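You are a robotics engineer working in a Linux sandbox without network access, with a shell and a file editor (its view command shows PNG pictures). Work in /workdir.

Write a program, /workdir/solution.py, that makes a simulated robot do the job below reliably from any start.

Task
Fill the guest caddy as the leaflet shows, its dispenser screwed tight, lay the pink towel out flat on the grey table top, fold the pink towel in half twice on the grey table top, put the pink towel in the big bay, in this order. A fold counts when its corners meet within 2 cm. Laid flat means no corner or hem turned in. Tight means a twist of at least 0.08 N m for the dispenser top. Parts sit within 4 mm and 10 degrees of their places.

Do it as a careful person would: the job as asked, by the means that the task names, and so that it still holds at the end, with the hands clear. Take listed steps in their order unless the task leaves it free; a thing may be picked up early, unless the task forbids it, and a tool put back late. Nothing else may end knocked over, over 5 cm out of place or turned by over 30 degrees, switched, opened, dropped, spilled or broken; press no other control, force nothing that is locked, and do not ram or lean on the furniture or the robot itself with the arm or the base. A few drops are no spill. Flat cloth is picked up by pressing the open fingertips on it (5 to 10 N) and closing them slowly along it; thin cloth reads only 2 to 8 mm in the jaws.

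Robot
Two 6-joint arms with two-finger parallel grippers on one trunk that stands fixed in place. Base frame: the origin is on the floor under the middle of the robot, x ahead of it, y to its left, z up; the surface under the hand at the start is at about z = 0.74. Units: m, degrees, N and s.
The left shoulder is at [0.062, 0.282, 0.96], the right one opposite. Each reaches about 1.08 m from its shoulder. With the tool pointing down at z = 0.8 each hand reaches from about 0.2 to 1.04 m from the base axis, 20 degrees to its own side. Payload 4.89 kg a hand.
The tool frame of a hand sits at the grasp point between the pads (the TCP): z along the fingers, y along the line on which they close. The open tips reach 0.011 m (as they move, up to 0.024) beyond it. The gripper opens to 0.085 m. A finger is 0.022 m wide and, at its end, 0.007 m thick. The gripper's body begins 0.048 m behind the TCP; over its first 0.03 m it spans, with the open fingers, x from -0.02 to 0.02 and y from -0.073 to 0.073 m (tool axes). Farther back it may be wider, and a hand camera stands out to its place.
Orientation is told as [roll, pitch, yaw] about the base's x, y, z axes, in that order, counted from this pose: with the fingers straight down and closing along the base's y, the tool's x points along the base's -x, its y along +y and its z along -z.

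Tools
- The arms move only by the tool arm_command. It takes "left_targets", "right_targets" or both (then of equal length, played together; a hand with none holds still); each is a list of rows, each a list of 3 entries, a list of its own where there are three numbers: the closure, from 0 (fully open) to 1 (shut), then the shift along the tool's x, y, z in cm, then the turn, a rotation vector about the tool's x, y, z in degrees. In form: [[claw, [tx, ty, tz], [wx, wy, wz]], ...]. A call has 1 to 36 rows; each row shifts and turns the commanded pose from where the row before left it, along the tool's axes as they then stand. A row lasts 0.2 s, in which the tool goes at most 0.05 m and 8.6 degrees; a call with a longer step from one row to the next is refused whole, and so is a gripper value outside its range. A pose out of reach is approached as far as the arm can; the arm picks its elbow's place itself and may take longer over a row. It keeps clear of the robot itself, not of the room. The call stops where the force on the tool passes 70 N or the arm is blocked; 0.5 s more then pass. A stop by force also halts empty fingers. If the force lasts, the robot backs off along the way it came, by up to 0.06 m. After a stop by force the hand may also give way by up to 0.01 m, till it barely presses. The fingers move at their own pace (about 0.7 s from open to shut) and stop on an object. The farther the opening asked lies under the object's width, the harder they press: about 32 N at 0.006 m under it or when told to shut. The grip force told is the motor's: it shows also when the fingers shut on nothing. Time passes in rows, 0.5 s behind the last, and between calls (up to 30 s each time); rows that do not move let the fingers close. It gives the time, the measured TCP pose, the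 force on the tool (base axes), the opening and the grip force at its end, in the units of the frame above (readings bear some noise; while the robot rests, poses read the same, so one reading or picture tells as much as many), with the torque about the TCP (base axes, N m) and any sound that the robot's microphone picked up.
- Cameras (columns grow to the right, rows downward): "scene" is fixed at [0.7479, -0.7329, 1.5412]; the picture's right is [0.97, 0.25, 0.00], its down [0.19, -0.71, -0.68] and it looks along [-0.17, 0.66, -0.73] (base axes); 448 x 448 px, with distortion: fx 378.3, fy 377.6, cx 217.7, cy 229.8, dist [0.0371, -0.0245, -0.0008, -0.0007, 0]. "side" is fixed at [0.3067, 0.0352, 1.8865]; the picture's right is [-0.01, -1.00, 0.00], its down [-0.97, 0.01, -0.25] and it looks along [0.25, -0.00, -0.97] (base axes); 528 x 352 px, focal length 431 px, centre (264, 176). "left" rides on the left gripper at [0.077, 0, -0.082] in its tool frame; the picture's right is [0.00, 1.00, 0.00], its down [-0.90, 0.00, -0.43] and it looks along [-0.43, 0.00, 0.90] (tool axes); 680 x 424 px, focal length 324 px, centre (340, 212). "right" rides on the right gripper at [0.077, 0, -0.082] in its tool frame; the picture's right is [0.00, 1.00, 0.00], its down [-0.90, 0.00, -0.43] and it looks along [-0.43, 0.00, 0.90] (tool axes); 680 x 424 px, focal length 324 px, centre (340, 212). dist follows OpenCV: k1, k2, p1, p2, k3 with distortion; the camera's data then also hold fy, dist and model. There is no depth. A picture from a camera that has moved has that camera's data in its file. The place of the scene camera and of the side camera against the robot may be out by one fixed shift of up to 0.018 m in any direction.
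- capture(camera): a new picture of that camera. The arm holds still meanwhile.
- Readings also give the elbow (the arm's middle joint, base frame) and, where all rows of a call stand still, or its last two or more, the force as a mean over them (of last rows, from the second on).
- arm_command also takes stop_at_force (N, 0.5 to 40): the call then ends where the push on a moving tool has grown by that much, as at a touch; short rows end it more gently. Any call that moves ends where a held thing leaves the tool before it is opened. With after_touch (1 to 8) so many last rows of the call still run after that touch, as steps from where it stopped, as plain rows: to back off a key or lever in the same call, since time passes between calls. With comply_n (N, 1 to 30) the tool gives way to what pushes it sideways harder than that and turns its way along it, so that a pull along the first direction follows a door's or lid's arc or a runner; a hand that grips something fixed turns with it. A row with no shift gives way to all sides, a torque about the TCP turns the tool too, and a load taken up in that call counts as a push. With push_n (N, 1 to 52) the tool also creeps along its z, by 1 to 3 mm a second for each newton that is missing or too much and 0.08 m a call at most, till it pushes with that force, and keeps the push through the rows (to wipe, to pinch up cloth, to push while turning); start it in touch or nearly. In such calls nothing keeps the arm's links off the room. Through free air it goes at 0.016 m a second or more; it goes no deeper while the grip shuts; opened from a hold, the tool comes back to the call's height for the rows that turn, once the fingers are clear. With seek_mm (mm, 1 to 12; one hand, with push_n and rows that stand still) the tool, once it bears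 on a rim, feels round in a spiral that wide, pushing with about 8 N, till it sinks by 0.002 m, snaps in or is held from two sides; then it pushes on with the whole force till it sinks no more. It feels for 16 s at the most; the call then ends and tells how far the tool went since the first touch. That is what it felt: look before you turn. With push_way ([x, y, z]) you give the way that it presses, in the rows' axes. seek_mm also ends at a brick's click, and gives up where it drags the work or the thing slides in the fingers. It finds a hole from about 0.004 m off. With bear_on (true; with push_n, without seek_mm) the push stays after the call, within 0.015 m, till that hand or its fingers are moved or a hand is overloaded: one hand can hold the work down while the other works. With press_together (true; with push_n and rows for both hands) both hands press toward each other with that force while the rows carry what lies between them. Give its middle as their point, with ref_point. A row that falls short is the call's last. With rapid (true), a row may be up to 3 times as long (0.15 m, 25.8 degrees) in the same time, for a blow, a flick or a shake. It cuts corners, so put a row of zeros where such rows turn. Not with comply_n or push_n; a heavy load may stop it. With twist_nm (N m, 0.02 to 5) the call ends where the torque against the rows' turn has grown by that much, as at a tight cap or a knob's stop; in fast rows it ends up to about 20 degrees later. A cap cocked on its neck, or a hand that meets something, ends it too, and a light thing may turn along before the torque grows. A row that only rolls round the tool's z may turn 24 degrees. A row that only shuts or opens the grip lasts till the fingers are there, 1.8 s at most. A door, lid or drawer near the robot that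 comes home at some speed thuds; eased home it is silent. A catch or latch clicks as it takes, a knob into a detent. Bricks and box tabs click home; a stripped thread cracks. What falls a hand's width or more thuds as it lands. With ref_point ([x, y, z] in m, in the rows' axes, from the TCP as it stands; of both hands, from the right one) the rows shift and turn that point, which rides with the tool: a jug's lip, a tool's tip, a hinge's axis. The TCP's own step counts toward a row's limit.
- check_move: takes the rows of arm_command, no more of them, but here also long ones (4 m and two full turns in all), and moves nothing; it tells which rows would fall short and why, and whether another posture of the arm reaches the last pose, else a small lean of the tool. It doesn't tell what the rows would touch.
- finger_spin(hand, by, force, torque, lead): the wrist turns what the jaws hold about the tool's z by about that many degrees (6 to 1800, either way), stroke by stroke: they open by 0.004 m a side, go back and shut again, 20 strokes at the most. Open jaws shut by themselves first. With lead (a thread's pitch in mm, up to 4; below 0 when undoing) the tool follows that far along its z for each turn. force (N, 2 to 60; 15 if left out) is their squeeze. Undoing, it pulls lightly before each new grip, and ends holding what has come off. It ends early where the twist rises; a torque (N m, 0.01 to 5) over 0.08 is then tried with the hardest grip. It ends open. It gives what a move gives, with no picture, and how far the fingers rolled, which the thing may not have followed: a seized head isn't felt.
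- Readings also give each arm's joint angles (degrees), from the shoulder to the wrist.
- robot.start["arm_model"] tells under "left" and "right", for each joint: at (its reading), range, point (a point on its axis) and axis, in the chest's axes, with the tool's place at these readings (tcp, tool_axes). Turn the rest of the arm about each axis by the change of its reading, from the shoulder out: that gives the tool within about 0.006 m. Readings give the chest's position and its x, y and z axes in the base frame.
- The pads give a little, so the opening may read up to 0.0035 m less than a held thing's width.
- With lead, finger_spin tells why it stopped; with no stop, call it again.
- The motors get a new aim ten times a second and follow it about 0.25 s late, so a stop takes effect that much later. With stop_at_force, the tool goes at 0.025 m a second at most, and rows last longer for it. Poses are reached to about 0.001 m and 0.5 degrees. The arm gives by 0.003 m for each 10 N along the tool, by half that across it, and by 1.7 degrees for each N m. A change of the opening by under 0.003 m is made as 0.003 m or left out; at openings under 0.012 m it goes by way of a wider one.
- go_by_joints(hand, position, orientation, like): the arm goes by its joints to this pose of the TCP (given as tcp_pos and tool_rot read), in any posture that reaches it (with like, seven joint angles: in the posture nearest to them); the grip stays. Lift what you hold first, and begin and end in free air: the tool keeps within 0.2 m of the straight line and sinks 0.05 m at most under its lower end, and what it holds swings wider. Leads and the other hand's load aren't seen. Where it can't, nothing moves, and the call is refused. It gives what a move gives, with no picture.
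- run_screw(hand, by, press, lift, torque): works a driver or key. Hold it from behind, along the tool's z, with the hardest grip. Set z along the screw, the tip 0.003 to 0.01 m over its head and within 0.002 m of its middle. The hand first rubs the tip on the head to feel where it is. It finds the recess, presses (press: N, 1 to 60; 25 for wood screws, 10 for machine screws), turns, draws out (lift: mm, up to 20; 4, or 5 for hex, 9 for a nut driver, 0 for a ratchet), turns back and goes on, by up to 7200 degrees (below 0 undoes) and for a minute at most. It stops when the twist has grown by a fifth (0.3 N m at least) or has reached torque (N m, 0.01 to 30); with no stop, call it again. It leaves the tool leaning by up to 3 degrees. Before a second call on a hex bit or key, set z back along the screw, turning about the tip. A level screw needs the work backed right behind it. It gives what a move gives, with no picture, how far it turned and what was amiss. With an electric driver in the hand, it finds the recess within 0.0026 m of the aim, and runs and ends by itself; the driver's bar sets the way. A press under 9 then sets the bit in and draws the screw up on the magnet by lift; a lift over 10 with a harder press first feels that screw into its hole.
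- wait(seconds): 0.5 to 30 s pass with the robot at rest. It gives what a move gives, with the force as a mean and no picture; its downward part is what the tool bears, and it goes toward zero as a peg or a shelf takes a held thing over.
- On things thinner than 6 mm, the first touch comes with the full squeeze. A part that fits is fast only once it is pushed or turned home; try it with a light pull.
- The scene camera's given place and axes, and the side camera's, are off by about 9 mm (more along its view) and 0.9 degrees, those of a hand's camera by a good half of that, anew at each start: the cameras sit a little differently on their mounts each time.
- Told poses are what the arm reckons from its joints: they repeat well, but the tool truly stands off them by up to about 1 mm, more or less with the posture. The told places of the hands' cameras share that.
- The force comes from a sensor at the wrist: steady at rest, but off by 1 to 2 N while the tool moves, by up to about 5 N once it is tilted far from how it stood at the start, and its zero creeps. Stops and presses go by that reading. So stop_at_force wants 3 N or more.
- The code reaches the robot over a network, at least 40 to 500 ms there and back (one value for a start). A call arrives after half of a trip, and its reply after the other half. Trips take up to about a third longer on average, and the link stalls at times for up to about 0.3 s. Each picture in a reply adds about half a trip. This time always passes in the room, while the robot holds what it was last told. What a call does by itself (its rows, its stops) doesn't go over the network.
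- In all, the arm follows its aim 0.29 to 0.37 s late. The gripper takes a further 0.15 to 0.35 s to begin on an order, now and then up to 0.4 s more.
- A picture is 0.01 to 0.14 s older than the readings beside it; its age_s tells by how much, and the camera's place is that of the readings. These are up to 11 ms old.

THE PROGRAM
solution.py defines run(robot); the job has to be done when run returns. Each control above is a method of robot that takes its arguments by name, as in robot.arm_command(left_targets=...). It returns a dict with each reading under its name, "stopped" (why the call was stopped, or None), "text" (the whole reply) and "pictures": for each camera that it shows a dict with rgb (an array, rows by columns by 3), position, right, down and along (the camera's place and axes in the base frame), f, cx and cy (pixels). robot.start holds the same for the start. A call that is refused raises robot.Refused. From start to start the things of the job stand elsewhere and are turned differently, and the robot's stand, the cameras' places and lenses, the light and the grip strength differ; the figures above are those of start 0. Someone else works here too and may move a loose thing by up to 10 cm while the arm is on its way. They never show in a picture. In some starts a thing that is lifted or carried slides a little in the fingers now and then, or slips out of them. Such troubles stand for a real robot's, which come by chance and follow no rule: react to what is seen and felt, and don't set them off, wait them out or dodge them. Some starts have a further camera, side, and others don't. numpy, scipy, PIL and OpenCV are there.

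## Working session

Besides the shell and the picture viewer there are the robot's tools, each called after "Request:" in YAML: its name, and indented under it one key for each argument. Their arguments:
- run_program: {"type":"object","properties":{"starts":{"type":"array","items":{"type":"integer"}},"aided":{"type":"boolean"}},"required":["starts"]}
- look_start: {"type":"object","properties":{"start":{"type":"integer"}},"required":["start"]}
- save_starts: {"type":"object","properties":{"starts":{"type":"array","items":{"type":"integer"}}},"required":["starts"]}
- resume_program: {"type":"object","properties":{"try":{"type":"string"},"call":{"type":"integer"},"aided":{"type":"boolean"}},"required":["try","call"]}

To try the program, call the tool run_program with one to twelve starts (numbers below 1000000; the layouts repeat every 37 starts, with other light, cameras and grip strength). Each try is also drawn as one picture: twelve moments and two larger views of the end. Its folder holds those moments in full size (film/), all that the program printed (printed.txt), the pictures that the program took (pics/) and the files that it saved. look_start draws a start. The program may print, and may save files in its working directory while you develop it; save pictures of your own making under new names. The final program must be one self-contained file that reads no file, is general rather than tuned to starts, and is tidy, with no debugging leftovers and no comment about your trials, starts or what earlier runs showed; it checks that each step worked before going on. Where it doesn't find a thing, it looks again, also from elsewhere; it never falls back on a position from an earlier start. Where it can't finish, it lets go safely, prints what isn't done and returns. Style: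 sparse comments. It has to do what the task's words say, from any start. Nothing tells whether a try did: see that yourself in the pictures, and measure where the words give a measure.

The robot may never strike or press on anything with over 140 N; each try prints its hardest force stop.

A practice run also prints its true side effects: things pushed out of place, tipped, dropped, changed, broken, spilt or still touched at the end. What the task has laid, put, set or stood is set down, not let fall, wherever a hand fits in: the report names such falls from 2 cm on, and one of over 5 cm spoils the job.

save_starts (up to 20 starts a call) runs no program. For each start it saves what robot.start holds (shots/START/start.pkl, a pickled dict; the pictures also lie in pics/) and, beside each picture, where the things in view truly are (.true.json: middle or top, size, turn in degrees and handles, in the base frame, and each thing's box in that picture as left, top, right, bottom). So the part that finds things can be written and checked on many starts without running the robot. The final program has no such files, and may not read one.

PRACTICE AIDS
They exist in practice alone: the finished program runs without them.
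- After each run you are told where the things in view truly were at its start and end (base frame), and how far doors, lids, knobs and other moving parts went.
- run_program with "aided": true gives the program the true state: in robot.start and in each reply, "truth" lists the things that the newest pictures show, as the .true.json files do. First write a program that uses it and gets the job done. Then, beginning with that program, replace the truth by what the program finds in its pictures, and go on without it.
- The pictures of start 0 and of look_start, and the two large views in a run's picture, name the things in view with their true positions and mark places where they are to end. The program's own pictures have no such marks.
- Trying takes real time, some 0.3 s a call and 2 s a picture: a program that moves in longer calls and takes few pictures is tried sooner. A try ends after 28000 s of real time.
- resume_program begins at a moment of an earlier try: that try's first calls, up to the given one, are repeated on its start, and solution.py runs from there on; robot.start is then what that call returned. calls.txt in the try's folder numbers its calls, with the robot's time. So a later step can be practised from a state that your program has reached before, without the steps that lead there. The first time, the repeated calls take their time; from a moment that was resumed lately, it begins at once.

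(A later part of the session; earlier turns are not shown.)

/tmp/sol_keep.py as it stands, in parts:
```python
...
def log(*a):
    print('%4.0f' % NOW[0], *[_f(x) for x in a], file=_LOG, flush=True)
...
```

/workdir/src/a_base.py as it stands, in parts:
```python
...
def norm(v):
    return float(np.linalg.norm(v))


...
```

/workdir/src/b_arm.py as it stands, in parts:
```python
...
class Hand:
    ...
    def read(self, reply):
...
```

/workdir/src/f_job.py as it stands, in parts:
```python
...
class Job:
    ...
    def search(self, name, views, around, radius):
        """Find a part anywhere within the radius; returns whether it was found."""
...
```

```bash
cd /workdir; cat > /tmp/th.py <<'E'
import re,glob,numpy as np,ast
rows=[]
for f in sorted(glob.glob('runs/02[4-9]*/log.txt')+glob.glob('runs/03*/log.txt')):
    L=open(f).read().split('\n'); T=None; first=True
    for i,l in enumerate(L):
        m=re.search(r'  T (\[\[.*?\]\])',l)
        if m: T=np.array(ast.literal_eval(m.group(1)))
        if 'ATTEMPT' in l or 'FLAT' in l: first=True
        m=re.search(r'pinch (\d+) c-?\d l off .* F (\S+) gap ([\d.]+)',l)
        if m and T is not None and i+6<len(L) and re.search(r'pinch \d+ c-?\d r',L[i+2]):
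            D=np.linalg.norm(T[:,None,:2]-T[None,:,:2],axis=2); d=np.sort(D[0])
            if not(d[1]<.04 and .24<d[2]<.3): continue
            p=np.array(ast.literal_eval(re.search(r'(\[.*\])',L[i+1]).group(1)))/1000
            q=np.array(ast.literal_eval(re.search(r'(\[.*\])',L[i+3]).group(1)))/1000
            gr=float(re.search(r'gap ([\d.]+)',L[i+2]).group(1))
            m2=re.search(r'carry l .* gap ([\d.]+)',' '.join(L[i+4:i+5])); 
            if not m2: continue
            o=np.argsort(T[:,2]); lo=T[o[:2]]; hi=T[o[2:]]
            if abs(lo[0,0]-lo[1,0])<.2: continue
            ax=lo[np.argmax(lo[:,0])]-lo[np.argmin(lo[:,0])]; ax[2]=0; ax/=np.linalg.norm(ax); ay=np.cross([0,0,1],ax)
            nxt=next((x for x in L[i:i+40] if 'APART' in x or 'FAILED' in x),'')
            mm=re.search(r'TRUE adj (\d+) max (\d+) (.*)',nxt)
            rows.append((f.split('/')[1],first,int(m.group(1)),(p-lo.mean(0))@ax*1e3,(p-hi.mean(0))@ax*1e3,(p-lo.mean(0))@ay*1e3,(p-hi.mean(0))@ay*1e3,float(m.group(3)),float(m2.group(1)),gr,mm.group(2)+' '+mm.group(3) if mm else nxt[5:40])); first=False
for r in sorted([r for r in rows if r[1] and r[0][:3]>='028'],key=lambda r:r[3]): print('%-12s op%d  x lo %5.1f hi %5.1f | y lo %5.1f hi %5.1f | gap %4.1f -> %4.1f R %4.1f | %s'%(r[0],*r[2:]))
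E
python /tmp/th.py
```

```text
037_start36  op51  x lo  -8.1 hi  -0.6 | y lo -25.5 hi -30.3 | gap  8.1 ->  7.2 R  8.4 | 22 [[-17.0,2.0],[-3.0,-5.0],[5.0,-2.0],[-7.0,4.0]]
037_start13  op51  x lo  -7.6 hi   9.4 | y lo -37.6 hi -38.6 | gap  8.7 ->  8.5 R  8.5 | 34 [[-0.0,10.0],[-16.0,14.0],[5.0,7.0],[-25.0,23.0]]
034_start34  op60  x lo  -5.1 hi   5.4 | y lo -29.4 hi -30.1 | gap 10.1 ->  9.7 R  8.8 | 35 [[-13.0,5.0],[-4.0,6.0],[3.0,1.0],[-29.0,15.0]]
037_start13  op51  x lo  -4.1 hi   3.4 | y lo -28.3 hi -26.6 | gap  8.0 ->  6.4 R  8.5 | FAILED a layer is not in the jaws
028_start33  op50  x lo  -3.4 hi   6.1 | y lo -33.9 hi -31.7 | gap  7.7 ->  7.7 R  8.4 | FAILED the towel is not to be seen
037_start30  op51  x lo  -2.6 hi   0.4 | y lo -24.3 hi -29.8 | gap  8.4 ->  7.7 R  7.7 | 26 [[-1.0,11.0],[-19.0,12.0],[5.0,4.0],[-6.0,10.0]]
034_start12  op52  x lo  -2.5 hi   5.5 | y lo -33.5 hi -32.4 | gap  9.6 ->  9.0 R  9.9 | 32 [[2.0,6.0],[-19.0,6.0],[9.0,-7.0],[-21.0,6.0]]
037_start5   op51  x lo  -2.0 hi   1.5 | y lo -26.2 hi -30.7 | gap  9.6 ->  9.1 R  8.8 | 25 [[-18.0,12.0],[1.0,8.0],[6.0,6.0],[-9.0,12.0]]
028_start15  op50  x lo  -1.9 hi   4.1 | y lo -31.5 hi -36.5 | gap  8.1 ->  7.5 R  9.3 | 
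037_start15  op51  x lo  -1.9 hi  -0.3 | y lo -22.0 hi -30.0 | gap  8.7 ->  8.4 R  8.4 | 25 [[14.0,-9.0],[-4.0,-1.0],[18.0,-13.0],[8.0,1.0]]
037_start30  op51  x lo  -1.7 hi   2.6 | y lo -20.3 hi -25.9 | gap  7.9 ->  7.7 R  8.9 | FAILED the second fold does not lie
034_start3   op52  x lo  -1.7 hi   6.3 | y lo -30.5 hi -32.2 | gap  9.7 ->  8.7 R  8.0 | 24 [[-15.0,7.0],[2.0,8.0],[5.0,1.0],[-16.0,11.0]]
028_start5   op50  x lo  -1.0 hi   4.5 | y lo -29.0 hi -32.5 | gap 12.7 ->  9.6 R  8.8 | 
037_start9   op51  x lo  -0.9 hi  -1.4 | y lo -26.1 hi -29.6 | gap  9.1 ->  8.8 R  5.3 | 27 [[-20.0,1.0],[-4.0,-2.0],[6.0,-6.0],[-1.0,-1.0]]
034_start3   op60  x lo  -0.8 hi   8.2 | y lo -32.0 hi -31.1 | gap 10.1 ->  8.4 R 11.2 | 40 [[-17.0,5.0],[-4.0,5.0],[3.0,-1.0],[-35.0,12.0]]
037_start28  op51  x lo  -0.2 hi  -0.2 | y lo -25.6 hi -29.6 | gap 10.4 ->  9.5 R  8.5 | 36 [[5.0,-6.0],[-26.0,-2.0],[10.0,-7.0],[3.0,-2.0]]
028_start0   op50  x lo  -0.1 hi   7.4 | y lo -25.6 hi -31.5 | gap 10.1 ->  8.9 R 13.7 | 
034_start1   op52  x lo   0.1 hi  -1.1 | y lo -24.3 hi -30.8 | gap 10.4 -> 10.0 R  9.2 | 32 [[-21.0,2.0],[1.0,-11.0],[8.0,-9.0],[1.0,-1.0]]
034_start2   op52  x lo   0.2 hi   6.2 | y lo -28.2 hi -29.7 | gap  7.9 ->  7.3 R  7.9 | 33 [[-16.0,7.0],[-2.0,8.0],[3.0,4.0],[-26.0,19.0]]
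034_start13  op52  x lo   0.7 hi   2.4 | y lo -22.7 hi -31.6 | gap  9.2 ->  8.7 R  8.5 | 26 [[12.0,-6.0],[-4.0,3.0],[17.0,-13.0],[7.0,1.0]]
037_start15  op51  x lo   1.2 hi   2.6 | y lo -21.9 hi -26.0 | gap  9.9 ->  8.7 R  9.3 | 22 [[-18.0,8.0],[-1.0,8.0],[4.0,7.0],[-9.0,14.0]]
037_start7   op51  x lo   1.4 hi  -1.1 | y lo -24.2 hi -29.2 | gap 10.9 ->  9.6 R  8.8 | 43 [[21.0,-12.0],[-15.0,-1.0],[25.0,-14.0],[9.0,-1.0]]
034_start17  op60  x lo   1.5 hi   5.5 | y lo -24.6 hi -30.5 | gap 10.1 ->  9.7 R  9.2 | 24 [[-12.0,14.0],[-2.0,13.0],[4.0,1.0],[-15.0,14.0]]
037_start12  op51  x lo   1.5 hi  -5.0 | y lo -27.0 hi -26.8 | gap 13.1 ->  9.6 R  9.6 | 42 [[2.0,-3.0],[-35.0,8.0],[6.0,-1.0],[-3.0,2.0]]
037_start14  op51  x lo   1.6 hi   2.1 | y lo -26.4 hi -31.9 | gap  9.9 ->  9.7 R  9.2 | 27 [[4.0,-8.0],[-15.0,-0.0],[10.0,-7.0],[3.0,-0.0]]
037_start36  op51  x lo   1.7 hi  -1.3 | y lo -26.2 hi -29.2 | gap  8.7 ->  8.4 R  8.1 | 30 [[9.0,-7.0],[-13.0,2.0],[14.0,-10.0],[3.0,-1.0]]
037_start20  op51  x lo   1.8 hi  -1.2 | y lo -18.6 hi -26.1 | gap  7.0 ->  7.0 R  8.6 | 39 [[12.0,-9.0],[-12.0,1.0],[25.0,-13.0],[10.0,-0.0]]
037_start9   op51  x lo   2.0 hi  -0.6 | y lo -27.4 hi -30.9 | gap  9.5 ->  8.8 R  8.4 | 28 [[-0.0,3.0],[-22.0,11.0],[5.0,3.0],[-5.0,8.0]]
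028_start21  op50  x lo   2.2 hi   3.6 | y lo -32.2 hi -33.3 | gap 12.0 -> 10.3 R  9.9 | 
034_start17  op52  x lo   2.4 hi   1.4 | y lo -26.5 hi -30.5 | gap  9.7 ->  9.2 R  8.4 | 27 [[-21.0,5.0],[-1.0,2.0],[5.0,-0.0],[-7.0,8.0]]
034_start1   op52  x lo   2.6 hi  -0.1 | y lo -25.9 hi -30.3 | gap  6.8 ->  4.8 R  9.2 | FAILED a layer is not in the jaws
034_start33  op60  x lo   2.6 hi   3.1 | y lo -27.5 hi -32.5 | gap  8.4 ->  8.4 R  8.4 | 31 [[-14.0,3.0],[1.0,4.0],[5.0,2.0],[-22.0,18.0]]
037_start7   op51  x lo   2.7 hi  -2.8 | y lo -22.4 hi -24.9 | gap  8.3 ->  7.7 R  7.7 | FAILED the second fold does not lie
028_start17  op50  x lo   2.8 hi   6.3 | y lo -30.6 hi -18.1 | gap 10.5 ->  9.2 R  7.6 | 
037_start24  op51  x lo   2.8 hi   5.3 | y lo -30.7 hi -23.7 | gap 12.8 ->  9.5 R  9.5 | 25 [[-19.0,-2.0],[2.0,2.0],[6.0,0.0],[-14.0,-2.0]]
037_start5   op51  x lo   3.0 hi   1.0 | y lo -28.1 hi -28.5 | gap  7.5 ->  6.8 R  9.1 | FAILED a layer is not in the jaws
034_start34  op60  x lo   3.2 hi   4.3 | y lo -23.4 hi -27.9 | gap 12.4 -> 11.1 R 13.7 | 37 [[-13.0,7.0],[1.0,4.0],[4.0,2.0],[-29.0,18.0]]
034_start6   op52  x lo   3.5 hi   4.0 | y lo -25.8 hi -32.8 | gap  9.6 ->  9.2 R 13.2 | 33 [[-14.0,18.0],[-1.0,12.0],[6.0,6.0],[-24.0,19.0]]
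034_start6   op52  x lo   3.5 hi   2.0 | y lo -24.6 hi -30.1 | gap 10.0 ->  9.2 R  9.2 | 22 [[-16.0,5.0],[1.0,5.0],[6.0,3.0],[-9.0,11.0]]
037_start12  op51  x lo   3.6 hi  -3.5 | y lo -22.6 hi -27.6 | gap  9.6 ->  9.0 R  9.3 | 50 [[-36.0,5.0],[12.0,-10.0],[2.0,-1.0],[5.0,0.0]]
034_start27  op52  x lo   3.8 hi   3.8 | y lo -24.6 hi -27.6 | gap  9.9 ->  9.3 R  8.4 | 
028_start14  op50  x lo   4.2 hi   2.0 | y lo -25.2 hi -31.7 | gap  9.2 ->  8.4 R  9.7 | 
037_start20  op51  x lo   4.4 hi   2.3 | y lo -20.2 hi -29.7 | gap  6.2 ->  5.9 R  9.0 | FAILED a layer is not in the jaws
037_start28  op51  x lo   4.6 hi  -0.4 | y lo -25.9 hi -28.9 | gap 10.4 ->  8.8 R  8.5 | 19 [[-9.0,-4.0],[9.0,-12.0],[-1.0,-4.0],[4.0,-3.0]]
034_start6   op52  x lo   4.9 hi   2.4 | y lo -27.6 hi -32.1 | gap 10.8 ->  9.2 R  8.8 | 32 [[-8.0,7.0],[3.0,6.0],[7.0,1.0],[-21.0,17.0]]
034_start27  op60  x lo   5.4 hi   1.9 | y lo -28.2 hi -32.2 | gap  7.1 ->  5.9 R  8.7 | FAILED a layer is not in the jaws
037_start14  op51  x lo   5.4 hi   1.9 | y lo -22.7 hi -26.7 | gap  4.8 ->  4.8 R  8.8 | FAILED a layer is not in the jaws
037_start30  op51  x lo   5.6 hi  -5.3 | y lo -32.9 hi -29.5 | gap  7.2 ->  6.0 R  9.1 | FAILED a layer is not in the jaws
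034_start2   op52  x lo   5.8 hi   4.8 | y lo -25.7 hi -30.7 | gap  9.9 ->  8.8 R  8.4 | 19 [[-13.0,9.0],[0.0,7.0],[4.0,1.0],[-11.0,10.0]]
034_start34  op60  x lo   6.1 hi   4.1 | y lo -25.9 hi -30.9 | gap 10.5 ->  9.7 R  9.7 | FAILED the second fold does not lie
037_start7   op51  x lo   6.3 hi  -2.2 | y lo -26.7 hi -29.3 | gap  6.7 ->  6.1 R  8.0 | FAILED a layer is not in the jaws
034_start34  op52  x lo   6.6 hi  -1.4 | y lo -36.2 hi -35.2 | gap  4.4 ->  4.4 R  8.8 | FAILED a layer is not in the jaws
037_start24  op51  x lo   6.8 hi  -3.7 | y lo -35.6 hi -32.6 | gap  6.5 ->  4.8 R  6.8 | FAILED a layer is not in the jaws
037_start5   op51  x lo   7.7 hi   1.0 | y lo -27.3 hi -32.0 | gap  6.5 ->  4.7 R  9.1 | FAILED a layer is not in the jaws
034_start27  op60  x lo   7.8 hi   0.7 | y lo -33.7 hi -35.6 | gap  8.4 ->  7.7 R  8.1 | FAILED the second fold does not lie
034_start3   op60  x lo   7.8 hi  -2.2 | y lo -37.1 hi -33.2 | gap  9.1 ->  8.0 R  7.2 | FAILED the second fold does not lie
034_start33  op60  x lo   7.9 hi   1.9 | y lo -31.8 hi -33.6 | gap 10.3 ->  8.9 R 10.1 | FAILED the second fold does not lie
028_start16  op50  x lo   8.3 hi   3.7 | y lo -26.9 hi -29.7 | gap  8.4 ->  6.5 R  8.4 | FAILED a layer is not in the jaws
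034_start12  op60  x lo   8.4 hi   0.5 | y lo -35.8 hi -34.5 | gap 14.4 ->  9.9 R  9.6 | 28 [[-20.0,11.0],[6.0,1.0],[-1.0,4.0],[-9.0,9.0]]
034_start2   op52  x lo   9.0 hi   3.5 | y lo -29.3 hi -29.4 | gap  7.7 ->  7.7 R  6.4 | FAILED the second fold does not lie
034_start17  op60  x lo  10.1 hi   2.6 | y lo -33.4 hi -32.4 | gap  8.8 ->  8.0 R  8.4 | FAILED the second fold does not lie
034_start33  op60  x lo  12.2 hi   3.7 | y lo -32.4 hi -31.7 | gap 10.3 ->  9.1 R  7.9 | FAILED the second fold does not lie
```

```bash
cd /workdir; cat > /tmp/th1.py <<'E'
import re,glob,numpy as np,ast
rows=[]
A=lambda s:np.array(ast.literal_eval(s))
for f in sorted(glob.glob('runs/02[6-9]*/log.txt')+glob.glob('runs/03*/log.txt')):
    L=open(f).read().split('\n')
    for i,l in enumerate(L):
        if 'FLAT' not in l: continue
        m=re.search(r'  T (\[\[.*?\]\])',L[i-1])
        if not m: continue
        T=A(m.group(1)); j=next((k for k in range(i,min(i+8,len(L))) if re.search(r'pinch \d+ c-?\d l',L[k])),None)
        if j is None or not re.search(r'pinch \d+ c-?\d r',L[j+2]): continue
        op=int(re.search(r'pinch (\d+)',L[j]).group(1)); g=[float(re.search(r'gap ([\d.]+)',L[k]).group(1)) for k in (j,j+2)]
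        P=[A(re.search(r'(\[.*\])',L[k]).group(1))/1000 for k in (j+1,j+3)]
        k=next((k for k in range(j,min(j+22,len(L))) if re.search(r'  T \[\[',L[k])),None)
        if k is None: continue
        U=A(re.search(r'  T (\[\[.*?\]\])',L[k]).group(1))
        D=np.linalg.norm(U[:,None,:2]-U[None,:,:2],axis=2); d=np.sort(D[0])
        if not(d[1]<.05 and .22<d[2]<.31): continue
        o=np.argsort(T[:,1]); R,Lf=o[:2],o[2:]; R=R[np.argsort(T[R,0])]; Lf=Lf[np.argsort(T[Lf,0])]
        mids=(T[R]+T[Lf])/2; ay=(T[Lf]-T[R]).mean(0); ay[2]=0; ay/=np.linalg.norm(ay)
        order=np.argsort([p[0] for p in P]); P=[P[x] for x in order]; g=[g[x] for x in order]
        off=[(p-m)@ay*1e3 for p,m in zip(P,mids)]
        lo,hi=U[R],U[Lf]; ax=lo[1]-lo[0]; ax[2]=0; ax/=np.linalg.norm(ax); by=np.cross([0,0,1],ax)
        hand=np.sign(np.cross(T[1]-T[0],T[3]-T[0])[2])
        pr=re.search(r'pair .*',' '.join(L[i:j])); 
        rows.append((f.split('/')[1],op,*off,*g,(hi-lo).mean(0)@ax*1e3,*((hi-lo)@by*1e3),hand,R[0],np.degrees(np.arctan2(-ay[0],ay[1])),'nearL' if order[0]==0 else 'nearR',pr and ' '.join(pr.group(0).split()[4:6])))
for r in sorted(rows,key=lambda r:r[2]+r[3]): print('%-12s op%d off %5.1f %5.1f gap %4.1f %4.1f | d %5.1f  top-bottom %5.1f %5.1f | face %2d c%d yaw %5.1f %s %s'%r)
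E
python /tmp/th1.py
```

```text
027_start202 op47 off   1.7  -9.4 gap  6.0  6.8 | d   0.9  top-bottom   7.0   4.0 | face -1 c1 yaw   6.2 nearL 6/-12/t0/r60 6/0/t0/r60
037_start15  op47 off  -0.9  -2.7 gap  3.9  3.9 | d  -1.6  top-bottom   6.0  10.0 | face -1 c1 yaw   1.9 nearL 1/-12/t0/r60 1/0/t0/r60
027_start16  op47 off  -0.5  -2.9 gap  6.5  4.6 | d  -3.1  top-bottom   4.3   8.2 | face -1 c1 yaw   0.6 nearL 0/-12/t0/r60 0/0/t0/r60
034_start17  op47 off  -0.4  -2.2 gap  4.0  6.7 | d   7.5  top-bottom   5.0  -7.0 | face -1 c1 yaw   1.0 nearL 1/-0/t0/r60 1/12/t0/r60
026_start16  op47 off   1.6  -4.0 gap  4.6  6.8 | d  -4.3  top-bottom   6.8  11.9 | face -1 c1 yaw   1.1 nearR 0/12/t0 0/-0/t0
037_start12  op47 off  -1.3  -1.0 gap  4.5  4.5 | d   6.5  top-bottom   5.8  -6.2 | face -1 c1 yaw  -0.4 nearR 0/0/t0/r60 0/-0/t0/r60
037_start12  op47 off   0.3  -2.5 gap  4.5  4.5 | d   7.1  top-bottom   7.9   1.9 | face -1 c1 yaw  -0.1 nearR 1/0/t0/r60 1/-0/t0/r60
027_start128 op47 off  -1.4  -0.7 gap  7.1  4.4 | d  -5.7  top-bottom   6.8  10.9 | face -1 c1 yaw   5.0 nearL 3/-12/t0/r45 3/0/t0/r45
028_start14  op47 off  -2.6   0.7 gap  4.8  6.0 | d   2.1  top-bottom   9.0   3.9 | face -1 c1 yaw  -5.2 nearL -5/-12/t0/r60 -5/0/t0/r60
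026_start17  op47 off   0.3  -2.1 gap  4.4  6.7 | d   0.6  top-bottom  14.0  10.0 | face -1 c1 yaw   0.4 nearL 1/-0/t0 1/12/t0
027_start70  op47 off  -2.9   1.2 gap  4.8  5.2 | d  -4.5  top-bottom   5.0   6.0 | face -1 c1 yaw   5.1 nearL 5/-0/t0/r60 5/12/t0/r60
034_start13  op47 off  -0.3  -1.3 gap  4.4  5.3 | d  -1.7  top-bottom   5.9  12.0 | face -1 c1 yaw   1.0 nearR 1/0/t0/r60 1/-0/t0/r60
037_start13  op47 off   0.3  -1.7 gap  4.4  6.0 | d -17.0  top-bottom  -8.6  10.6 | face -1 c1 yaw   3.8 nearR 2/0/t0/r60 2/-0/t0/r60
027_start17  op47 off   0.2  -1.5 gap  4.4  6.7 | d   1.5  top-bottom   6.0   5.0 | face -1 c1 yaw   0.6 nearL 1/-0/t0/r60 1/12/t0/r60
034_start27  op47 off   1.4  -2.7 gap  4.3  6.8 | d   3.5  top-bottom   4.0   4.0 | face -1 c1 yaw   0.4 nearL 1/-0/t0/r60 1/12/t0/r60
034_start12  op47 off  -0.2  -1.0 gap  4.5  4.5 | d  -8.0  top-bottom  -7.1   4.9 | face -1 c1 yaw  -5.7 nearR -5/0/t0/r60 -5/-0/t0/r60
026_start54  op47 off  -1.8   0.8 gap  4.3  4.8 | d  -6.2  top-bottom   8.9  13.9 | face -1 c1 yaw   5.3 nearL 4/-0/t0 4/12/t0
037_start24  op47 off   1.1  -2.0 gap  4.4  4.4 | d  10.5  top-bottom   5.0 -11.0 | face -1 c1 yaw  -0.1 nearL 1/-0/t0/r60 1/12/t0/r60
037_start5   op47 off   1.0  -1.9 gap  4.4  4.7 | d  -3.5  top-bottom   4.0   4.9 | face -1 c1 yaw  -0.6 nearL -1/-12/t0/r60 -1/0/t0/r60
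037_start7   op47 off  -0.3  -0.2 gap  6.4  6.1 | d   5.5  top-bottom   4.0   1.0 | face  1 c0 yaw  -5.8 nearR -5/0/t0/r60 -5/-12/t0/r60
037_start5   op47 off   0.6  -1.1 gap  3.9  4.4 | d   6.7  top-bottom   5.7   3.7 | face -1 c1 yaw   0.2 nearL 1/-12/t0/r60 1/0/t0/r60
037_start14  op47 off   0.1  -0.5 gap  4.8  4.8 | d  -0.5  top-bottom   6.0   5.0 | face -1 c1 yaw   0.7 nearL 0/-0/t0/r60 0/12/t0/r60
026_start128 op47 off  -1.0   0.6 gap  6.4  4.8 | d  -5.6  top-bottom   9.9  15.0 | face -1 c1 yaw   5.2 nearL 4/-0/t0 4/12/t0
037_start7   op47 off  -0.0  -0.4 gap  6.1  4.5 | d   8.5  top-bottom   4.1   1.1 | face  1 c0 yaw   0.1 nearR 1/0/t0/r60 1/-0/t0/r60
028_start33  op47 off  -0.2  -0.2 gap  4.1  4.3 | d  -9.5  top-bottom  -9.1   4.9 | face -1 c1 yaw  -0.3 nearL -0/-12/t0/r78 -0/12/t0/r66
034_start2   op47 off   0.4  -0.7 gap  4.0  4.0 | d   5.5  top-bottom   4.6  -4.3 | face -1 c1 yaw   0.5 nearL 0/-12/t0/r60 0/0/t0/r60
037_start28  op47 off   1.5  -1.7 gap  4.0  4.0 | d   5.0  top-bottom   6.0  -0.0 | face -1 c3 yaw  -0.4 nearR 1/12/t0/r60 1/12/t0/r60
034_start1   op47 off   0.1  -0.3 gap  4.4  4.4 | d   2.7  top-bottom   7.9   0.9 | face -1 c1 yaw  -0.1 nearL -1/-12/t0/r60 -1/0/t0/r60
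034_start6   op47 off   1.6  -1.8 gap  4.4  6.8 | d   2.5  top-bottom   2.0   7.0 | face -1 c3 yaw   0.6 nearR 1/0/t0/r60 1/-0/t0/r60
028_start16  op47 off   2.3  -2.3 gap  5.3  6.5 | d   4.6  top-bottom   5.9  -0.1 | face -1 c1 yaw   1.3 nearL 1/-12/t0/r78 1/12/t0/r66
037_start9   op47 off   0.4  -0.4 gap  6.3  6.3 | d   0.5  top-bottom   5.0   2.0 | face -1 c1 yaw   0.6 nearR 1/12/t0/r60 1/12/t0/r60
034_start6   op47 off   3.4  -3.2 gap  4.4  6.4 | d   1.5  top-bottom   3.0   8.0 | face -1 c1 yaw   0.4 nearR 1/0/t0/r60 1/-0/t0/r60
028_start17  op47 off   1.2  -0.9 gap  4.4  4.4 | d  -3.5  top-bottom -13.0 -12.0 | face -1 c1 yaw   2.0 nearL 2/-12/t0/r78 2/12/t0/r66
034_start12  op47 off   0.4  -0.1 gap  4.5  4.5 | d   8.0  top-bottom   3.8  -6.3 | face -1 c1 yaw  -1.1 nearR 1/0/t0/r60 1/-0/t0/r60
027_start90  op47 off   1.1  -0.7 gap  6.8  6.1 | d  -4.1  top-bottom   5.9  11.0 | face -1 c1 yaw   4.6 nearR 4/0/t0/r45 4/-0/t0/r45
037_start24  op47 off  -0.3   0.7 gap  4.4  6.0 | d  -2.5  top-bottom  -8.0  -6.0 | face -1 c1 yaw  -6.0 nearL -5/-0/t0/r60 -5/12/t0/r60
027_start165 op47 off   2.0  -1.6 gap  4.5  6.4 | d   0.9  top-bottom   7.0   8.0 | face -1 c1 yaw   1.0 nearL 0/-0/t0/r60 0/12/t0/r60
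028_start15  op47 off  -0.3   0.7 gap  4.5  4.5 | d  -6.0  top-bottom   4.0   6.0 | face -1 c1 yaw   4.6 nearL 3/-12/t0/r78 3/12/t0/r66
037_start9   op47 off   2.2  -1.5 gap  3.8  7.3 | d   2.6  top-bottom   5.9   1.0 | face -1 c1 yaw   0.1 nearR -0/12/t0/r60 -0/12/t0/r60
034_start17  op47 off  -0.0   0.7 gap  4.4  6.1 | d  -4.1  top-bottom   3.9   7.9 | face -1 c3 yaw   5.1 nearL 5/-0/t0/r60 5/12/t0/r60
037_start5   op47 off   0.2   0.7 gap  6.0  4.4 | d   2.0  top-bottom   3.0  -2.1 | face -1 c1 yaw   2.7 nearL 3/-12/t0/r60 3/0/t0/r60
027_start33  op47 off   0.3   0.6 gap  4.1  4.1 | d  -8.1  top-bottom   2.9  10.9 | face -1 c1 yaw  -0.3 nearL -0/-12/t0/r45 -0/0/t0/r45
026_start53  op47 off   2.8  -1.7 gap  3.9  4.3 | d  -1.3  top-bottom   8.9  12.0 | face -1 c1 yaw  -3.0 nearR -4/12/t0 -4/-0/t0
037_start7   op47 off  -0.0   1.1 gap  5.6  6.4 | d   2.5  top-bottom   5.0   5.0 | face  1 c0 yaw  -0.7 nearR -0/0/t0/r60 -0/-0/t0/r60
027_start53  op47 off   1.5  -0.3 gap  5.1  3.9 | d   1.0  top-bottom   3.0   7.0 | face -1 c1 yaw   1.5 nearL 2/-0/t0/r60 2/12/t0/r60
037_start14  op47 off   1.0   0.3 gap  6.0  6.9 | d   3.5  top-bottom   5.0   3.0 | face -1 c1 yaw   0.1 nearL 1/-0/t0/r60 1/12/t0/r60
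028_start21  op47 off   0.6   0.7 gap  6.0  4.4 | d  -1.4  top-bottom   2.2   0.0 | face -1 c1 yaw   4.6 nearL 3/-12/t0/r78 3/12/t0/r66
037_start15  op47 off   1.2   0.2 gap  4.5  3.9 | d  -1.4  top-bottom   3.0   5.1 | face -1 c1 yaw  -1.5 nearL -1/-12/t0/r60 -1/0/t0/r60
037_start20  op47 off   1.1   0.3 gap  4.3  4.3 | d   3.0  top-bottom   7.0   8.0 | face  1 c0 yaw   0.1 nearL 0/-0/t0/r60 0/12/t0/r60
028_start0   op47 off   0.5   1.0 gap  4.3  4.3 | d  -7.5  top-bottom   3.9   7.9 | face -1 c1 yaw   5.1 nearL 4/-0/t0/r60 4/12/t0/r60
034_start33  op47 off   2.7  -1.1 gap  4.1  4.1 | d   6.0  top-bottom   5.8  -2.1 | face -1 c1 yaw   0.9 nearL 1/-12/t0/r60 1/0/t0/r60
037_start28  op47 off   2.5  -0.6 gap  4.0  4.0 | d  -0.1  top-bottom   3.0   5.0 | face -1 c1 yaw  -0.3 nearR -1/12/t0/r60 -1/12/t0/r60
037_start30  op47 off   3.2  -1.3 gap  6.0  4.1 | d  10.9  top-bottom   2.6  -9.5 | face -1 c1 yaw   0.8 nearL 1/-0/t0/r60 1/12/t0/r60
034_start1   op47 off   1.6   0.4 gap  4.4  4.4 | d   1.2  top-bottom   9.0   3.9 | face -1 c1 yaw   0.5 nearL 1/-12/t0/r60 1/0/t0/r60
026_start70  op47 off   1.4   0.7 gap  7.6  7.2 | d  -6.6  top-bottom   6.9  10.0 | face -1 c1 yaw   4.9 nearR 3/0/t0 3/-12/t0
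034_start17  op47 off   1.2   0.8 gap  4.0  4.4 | d   1.0  top-bottom   4.0   4.0 | face -1 c3 yaw   1.0 nearL 1/-0/t0/r60 1/12/t0/r60
034_start34  op47 off   3.3  -1.1 gap  4.4  5.3 | d -10.5  top-bottom  -6.8   8.2 | face -1 c1 yaw   2.0 nearL 2/-12/t0/r60 2/0/t0/r60
028_start5   op47 off   2.8  -0.5 gap  4.4  4.4 | d  -5.5  top-bottom   0.0   7.0 | face -1 c1 yaw   1.5 nearL 2/-12/t0/r60 2/0/t0/r60
034_start2   op47 off   1.7   0.6 gap  5.3  4.0 | d   1.0  top-bottom   4.0   6.0 | face -1 c1 yaw  -0.4 nearL -0/-12/t0/r60 -0/0/t0/r60
034_start33  op47 off   1.9   0.5 gap  4.1  4.1 | d   8.5  top-bottom   4.8  -6.2 | face  1 c0 yaw  -6.9 nearL -8/-12/t0/r60 -8/0/t0/r60
026_start165 op47 off   1.6   0.9 gap  5.3  5.9 | d   1.3  top-bottom  12.0  18.0 | face -1 c1 yaw   0.4 nearL 2/-0/t0 2/12/t0
027_start54  op47 off   1.8   0.7 gap  4.1  4.3 | d   3.5  top-bottom   5.0  -5.0 | face -1 c1 yaw   4.9 nearL 4/-12/t0/r60 4/0/t0/r60
027_start107 op47 off   1.8   0.8 gap  5.9  5.5 | d   0.6  top-bottom   8.0   6.0 | face -1 c1 yaw   0.6 nearL 0/-12/t0/r60 0/0/t0/r60
034_start3   op47 off   3.1  -0.4 gap  4.4  5.5 | d  -9.0  top-bottom  -4.9   3.1 | face -1 c3 yaw   0.8 nearR 1/0/t0/r60 1/-12/t0/r60
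037_start20  op47 off   2.7   0.2 gap  4.3  5.9 | d   2.1  top-bottom   8.0  11.0 | face  1 c0 yaw   1.5 nearL 2/-0/t0/r60 2/12/t0/r60
034_start2   op47 off   1.8   1.1 gap  4.0  4.0 | d  -6.0  top-bottom  -4.0   6.9 | face  1 c0 yaw   1.4 nearL 1/-12/t0/r60 1/0/t0/r60
034_start33  op47 off   1.9   1.0 gap  4.3  4.1 | d  -0.5  top-bottom   4.0   6.0 | face  1 c0 yaw   1.5 nearL 1/-12/t0/r60 1/0/t0/r60
037_start36  op47 off   0.8   2.2 gap  4.5  6.0 | d  -7.6  top-bottom   1.9   7.9 | face -1 c1 yaw   3.6 nearL 3/-0/t0/r60 3/12/t0/r60
026_start202 op47 off   2.8   0.4 gap  7.2  4.4 | d  -6.9  top-bottom  11.8  15.9 | face -1 c1 yaw   5.6 nearR 4/0/t0 4/-12/t0
028_start27  op47 off   2.9   0.3 gap  6.5  7.1 | d -30.5  top-bottom -43.6   4.3 | face -1 c1 yaw  -6.5 nearL -7/-12/t0/r78 -7/12/t0/r66
034_start6   op47 off   1.5   1.8 gap  6.0  6.0 | d  -0.5  top-bottom   6.0   8.0 | face -1 c3 yaw   4.9 nearR 4/0/t0/r60 4/-0/t0/r60
034_start27  op47 off   3.4  -0.1 gap  4.0  7.1 | d   7.0  top-bottom   4.9  -1.1 | face -1 c1 yaw   0.4 nearL 1/-0/t0/r60 1/12/t0/r60
034_start34  op47 off   3.1   0.3 gap  4.0  4.0 | d   2.0  top-bottom   4.0   6.0 | face -1 c1 yaw   0.6 nearL 1/-12/t0/r60 1/0/t0/r60
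034_start3   op47 off   3.0   0.4 gap  5.1  4.0 | d  10.0  top-bottom   3.1 -10.9 | face -1 c3 yaw  -0.3 nearR -0/0/t0/r60 -0/-0/t0/r60
037_start30  op47 off   2.3   1.1 gap  5.5  6.0 | d  -3.0  top-bottom   5.0   6.0 | face -1 c1 yaw   4.9 nearL 4/-0/t0/r60 4/12/t0/r60
034_start3   op47 off   4.5  -1.0 gap  4.0  4.0 | d  -8.1  top-bottom  -5.3   8.7 | face -1 c3 yaw   1.0 nearR 0/0/t0/r60 0/-0/t0/r60
034_start27  op47 off   3.0   0.5 gap  5.3  6.5 | d  -0.0  top-bottom   1.0   5.0 | face -1 c1 yaw   0.4 nearL 1/-0/t0/r60 1/12/t0/r60
026_start33  op47 off   3.2   0.5 gap  4.1  4.1 | d   0.2  top-bottom   9.1   8.1 | face -1 c1 yaw   0.5 nearR 0/0/t0 0/-12/t0
034_start34  op47 off   3.3   0.7 gap  4.4  4.0 | d   8.0  top-bottom   5.6  -7.5 | face -1 c1 yaw  -0.4 nearL -0/-12/t0/r60 -0/0/t0/r60
037_start13  op47 off   4.3  -0.3 gap  4.4  5.5 | d  -7.5  top-bottom  -9.1   5.9 | face -1 c1 yaw   0.8 nearR 1/0/t0/r60 1/-0/t0/r60
026_start107 op47 off   4.1   0.2 gap  6.2  4.3 | d   0.0  top-bottom   8.0   7.0 | face -1 c1 yaw   0.2 nearR -0/0/t0 -0/-12/t0
037_start30  op47 off   2.8   1.6 gap  6.7  5.5 | d  -4.4  top-bottom   4.1   7.1 | face -1 c1 yaw  -1.1 nearL -1/-0/t0/r60 -1/12/t0/r60
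037_start36  op47 off   3.8   1.3 gap  5.7  6.9 | d   3.0  top-bottom   4.0   2.0 | face -1 c1 yaw   0.5 nearL 1/-0/t0/r60 1/12/t0/r60
026_start90  op47 off   2.7   2.3 gap  4.4  7.1 | d  -6.8  top-bottom   5.7  14.8 | face -1 c1 yaw   4.7 nearL 4/-0/t0 4/12/t0
034_start34  op47 off   4.0   1.2 gap  4.4  4.0 | d  -1.1  top-bottom   2.0   6.9 | face -1 c1 yaw   0.1 nearL 0/-12/t0/r60 0/0/t0/r60
```

```bash
cd /workdir; cat > /tmp/nc.py <<'E'
import re,glob
for f in sorted(glob.glob('runs/03[4-7]*/log.txt')+glob.glob('runs/028*/log.txt')):
    L=open(f).read().split('\n'); out=[]; last=''
    for l in L:
        m=re.search(r'pinch (\d+) c(-?\d) (\w) .*gap ([\d.]+)',l)
        if m: last='%s%s/c%s/g%s'%(m.group(3),m.group(1),m.group(2),m.group(4))
        m=re.search(r' last ([\d.]+)',l)
        if m: out.append('%s:%s'%(last,m.group(1)))
        if 'FLAT' in l: out.append('FLAT|')
        if 'FAILED' in l and 'corners lie' not in l and 'layer' not in l and 'pump' not in l: out.append('<'+l.split('FAILED')[1][1:18]+'>')
    print(f.split('/')[1],' '.join(out))
E
python /tmp/nc.py; grep -n -B14 -A3 "no corner" runs/037_start13/log.txt | cut -c1-220 | sed -n 1,50p
```

```text
028_start0 l44/c2/g4.8:0.405 FLAT|
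028_start12 l44/c2/g4.5:0.384
028_start14 l44/c2/g6.4:0.382 FLAT|
028_start15 l44/c2/g4.5:0.379 l44/c2/g4.5:0.397 FLAT|
028_start16 l44/c2/g4.6:0.386 FLAT|
028_start17 <bottle the grip m> <bottle the grip m> <lid it does not g> <holder it slipped> l44/c2/g4.4:0.382 FLAT|
028_start21 l44/c2/g4.8:0.408 FLAT|
028_start27 <bottle the arm st> <bottle the arm st> <bottle the arm st> <bottle the arm st> <bottle the arm st> <bottle the arm st> <bottle the arm st> <bottle the arm st> <bottle the arm st> <bottle the arm st> <bottle the arm st> <bottle the arm st> l44/c2/g5.9:0.381 FLAT| l44/c0/g5.6:0.378 l44/c0/g5.6:0.400 l44/c0/g5.6:0.406
028_start3 <holder it does no> <soap it is no lon> <soap it is no lon> <soap it is no lon> <soap it is no lon> <soap it is no lon> <soap it is no lon> <soap it is not to> <soap it is no lon> <soap it is not to> <soap it is not to> <soap it is not to>
028_start33 l44/c2/g4.1:0.385 FLAT| <the towel is not > <the towel was los> l53/c0/g4.1:0.304 <what is held is n>
028_start5 l44/c2/g4.4:0.407 FLAT| <the towel is not > l44/c-1/g8.1:0.352
028_start9 l44/c2/g5.6:0.397
034_start1 <bottle it is no l> <bottle it is no l> l44/c2/g6.0:0.400 FLAT| l45/c0/g4.8:0.397 FLAT|
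034_start12 <jar it is no long> <soap it does not > l44/c2/g4.5:0.385 FLAT| l36/c3/g4.5:0.399 FLAT| l44/c3/g14.1:0.274 <what is held is n> l44/c3/g12.8:0.277 <what is held is n> <it does not lie f>
034_start13 l44/c2/g5.5:0.392 FLAT| l36/c3/g3.9:0.397 l36/c3/g3.9:0.369 <the arms would me> l44/c0/g7.1:0.366 l44/c3/g5.5:0.368 l44/c3/g5.5:0.397 <the arms would me> r44/c1/g3.9:0.407 <the arms would me> <it does not lie f>
034_start17 <holder it has shi> <soap it has shift> <soap it has shift> l44/c2/g6.1:0.418 FLAT| <the second fold d> l45/c1/g7.1:0.366 l44/c0/g4.0:0.391 FLAT| l36/c1/g4.0:0.406 FLAT|
034_start2 l44/c2/g4.8:0.390 FLAT| l36/c3/g5.3:0.402 FLAT| <the second fold d> l45/c1/g5.9:0.408 l44/c2/g3.5:0.362 FLAT|
034_start27 l44/c2/g4.3:0.379 l44/c2/g4.3:0.391 l44/c3/g4.3:0.396 FLAT| <the second fold d> l54/c1/g5.9:0.393 FLAT| l36/c3/g4.0:0.388 FLAT|
034_start28 <jar it is no long> l44/c2/g4.0:0.384 FLAT| <the towel was los>
034_start3 <lid it slipped fr> l44/c2/g6.1:0.400 l44/c2/g6.1:0.385 <the towel was los> r44/c3/g6.1:0.395 r44/c3/g6.1:0.392 FLAT| l36/c1/g5.1:0.403 FLAT| <the second fold d> l36/c3/g4.7:0.384 FLAT|
034_start33 l44/c2/g6.5:0.386 FLAT| <the second fold d> l36/c1/g3.1:0.406 <the towel slipped> l44/c-1/g7.2:0.353 <the cloth is out > l44/c2/g6.5:0.370 FLAT| l36/c2/g3.6:0.406 FLAT| <the second fold d> l36/c0/g4.1:0.408 <it does not lie f>
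034_start34 l44/c2/g4.4:0.395 FLAT| l36/c3/g5.3:0.401 FLAT| l36/c3/g4.0:0.401 FLAT| l36/c3/g4.0:0.394 FLAT| <the second fold d>
034_start6 l44/c2/g6.0:0.387 l44/c3/g6.0:0.391 l44/c3/g6.0:0.394 FLAT| l36/c3/g4.4:0.405 l36/c3/g4.4:0.371 <the towel was los> l44/c0/g9.6:0.376 FLAT| l36/c1/g4.4:0.399 FLAT|
034_start9 l44/c2/g5.6:0.380 FLAT| <the towel was los>
037_start12 l44/c2/g4.5:0.379 FLAT| <the second fold d> l36/c1/g3.8:0.398 FLAT| <the second fold d> l44/c3/g9.9:0.291 <what is held is n> l44/c0/g7.0:0.290 <what is held is n> <it does not lie f>
037_start13 l44/c2/g6.0:0.389 FLAT| l36/c3/g5.5:0.407 FLAT| <the second fold d> l45/c0/g8.0:0.302 <what is held is n> r44/c-1/g8.0:0.288 <what is held is n> r44/c-1/g8.5:0.296 <what is held is n> l44/c0/g7.6:0.412 <the towel was los> <it does not lie f>
037_start14 l44/c2/g4.8:0.384 FLAT| l36/c3/g4.3:0.401 FLAT|
037_start15 l44/c2/g4.5:0.396 FLAT| l36/c3/g3.9:0.384 FLAT|
037_start20 l44/c2/g6.2:0.393 l44/c2/g6.2:0.373 FLAT| r44/c-1/g8.2:0.276 <what is held is n> l44/c3/g6.2:0.388 FLAT|
037_start24 l44/c2/g4.8:0.386 FLAT| l36/c3/g4.4:0.399 FLAT| l36/c3/g4.1:0.384 <it does not lie f>
037_start28 l44/c2/g5.6:0.392 FLAT| <the towel was los> r44/c3/g4.3:0.397 FLAT| <the towel was los> l44/c-1/g5.6:0.396 l44/c-1/g5.6:0.387 <it does not lie f>
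037_start30 l44/c2/g5.5:0.409 FLAT| l36/c0/g4.3:0.396 FLAT| l36/c3/g6.5:0.373 FLAT| <the second fold d>
037_start36 <holder it is no l> l44/c2/g6.0:0.388 FLAT| l36/c3/g3.9:0.400 FLAT| <it does not lie f>
037_start5 l44/c2/g4.4:0.397 FLAT| <the second fold d> l36/c1/g3.9:0.387 FLAT| l45/c0/g4.4:0.380 l45/c0/g4.4:0.370 FLAT|
037_start7 l44/c2/g6.7:0.383 FLAT| <the second fold d> l54/c1/g6.7:0.376 FLAT| l36/c2/g4.0:0.403 FLAT|
037_start9 <holder it is no l> <holder it is no l> l44/c2/g5.9:0.399 FLAT| l44/c3/g6.3:0.417 l44/c3/g6.3:0.402 FLAT|
386- 882   at l [551.2,6.8,752.8]
387- 889 pic 66 l
388- 889   T [[0.596,0.027,0.75],[0.589,0.032,0.749],[0.579,0.023,0.743],[0.553,0.041,0.758]] 0.290 0.775 sides [0.009,0.015,0.035,0.046]
389- 889   O [0.558,-0.071] -0.0 [0.081,0.228] area 0.153 cut  [0.58,-0.185]:1.5 [0.596,0.03]:1.5
390- 902 pinch 45 c0 l off [-21.7  -0.2 -12.5] yaw -90 F [1.4,0.3,4.6] gap 8.0 
391- 902   at l [537.7,10.0,753.7]
392- 903 carry l off [-1.  -0.  -2.2] yaw -90 F [0.1,-0.3,-1.2] gap 5.5 
393- 903   Tp [[0.57,0.03,0.798],[0.582,0.036,0.749],[0.573,0.028,0.743],[0.535,0.038,0.804]] 0.270 0.804 sides [0.051,0.013,0.073,0.036]
394- 907 carry l off [-0.5  0.4 -0.1] yaw -45 F [0.2,0.0,-1.2] gap 3.2 
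395- 911 carry l off [-0.2  0.4  0.6] yaw -45 F [0.0,0.2,-0.6] gap 3.2 
396- 914 pic 67 r
397- 914   T [[0.462,0.197,1.023],[0.493,0.209,0.782],[0.487,0.165,0.761],[0.458,0.172,1.025]] 0.150 1.025 sides [0.243,0.049,0.266,0.025]
398- 914   O [0.492,0.113] 6.7 [0.131,0.18] area 0.146 cut  [0.494,0.019]:1.7
399- 914 last 0.302
400: 914 FAILED what is held is no corner
401- 919 carry l off [-0.   0.5 -0.1] yaw -45 F [0.1,0.1,-0.9] gap 3.2 
402- 925 carry l off [ 1.  -1.5  1. ] yaw -45 F [0.2,-0.4,0.1] gap 3.7 
403- 935 pic 68 r
404- 935   T [[0.46,0.058,0.743],[0.46,-0.046,0.743],[0.425,-0.084,0.743],[0.462,0.046,0.759]] 0.250 0.790 sides [0.104,0.052,0.136,0.02]
405- 935   O [0.486,-0.098] 18.9 [0.143,0.309] area 0.260 whole  [0.478,-0.267]:1.2 [0.398,-0.068]:2.3
406- 947 pinch 44 c-1 r off [-11.3  18.5  -1.8] yaw 33 F [1.0,-1.6,6.7] gap 8.0 
407- 947   at r [464.6,-213.5,745.6]
408- 951 carry r off [ 0.3  1.7 -3.6] yaw 45 F [0.4,0.2,-0.1] gap 8.0 
409- 955 carry r off [ 1.7  1.3 -1.3] yaw 45 F [0.4,0.5,0.0] gap 8.0 
410- 958 pic 69 l
411- 958   T [[0.498,-0.273,0.743],[0.516,-0.429,0.847],[0.466,-0.402,0.879],[0.485,-0.28,0.756]] 0.120 1.026 sides [0.188,0.065,0.174,0.02]
412- 958   O [0.538,-0.349] -9.8 [0.161,0.147] area 0.123 cut  
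413- 958 last 0.288
414: 958 FAILED what is held is no corner
415- 964 carry r off [-0.5  0.1  0.2] yaw 45 F [0.4,0.1,-0.5] gap 8.0 
416- 970 carry r off [ 0.8 -0.2  0.8] yaw 45 F [0.4,1.0,0.2] gap 8.0 
417- 978 pic 70 r
418- 978   T [[0.568,0.069,0.752],[0.493,-0.13,0.743],[0.386,-0.144,0.743],[0.522,0.049,0.755]] 0.340 0.782 sides [0.213,0.108,0.236,0.05]
419- 978   O [0.531,-0.099] -37.5 [0.196,0.312] area 0.347 whole  [0.515,-0.278]:1.0 [0.385,-0.144]:0.5
420- 990 pinch 44 c-1 r off [-17.9  12.9  -1.2] yaw 55 F [1.9,-0.6,6.8] gap 8.5 
421- 990   at r [482.4,-233.5,746.2]
422- 994 carry r off [ 0.3  1.2 -2.5] yaw 45 F [0.6,0.9,-0.2] gap 8.0 
423- 998 carry r off [-2.2  0.9 -0.3] yaw 45 F [-0.1,0.8,0.2] gap 8.0 
424-1002 pic 71 l
425-1002   T [[0.532,-0.262,0.743],[0.5,-0.43,0.854],[0.46,-0.423,0.886],[0.495,-0.285,0.752]] 0.120 1.026 sides [0.204,0.052,0.196,0.044]
426-1002   O [0.518,-0.338] -10.3 [0.154,0.154] area 0.134 cut  
427-1002 last 0.296
428:1002 FAILED what is held is no corner
429-1007 carry r off [0.3 0.1 0.8] yaw 45 F [0.0,0.8,-0.6] gap 8.0 
430-1013 carry r off [-0.3 -0.6 -0.1] yaw 45 F [-0.2,1.3,0.4] gap 8.0 
431-1022 pic 72 r
```

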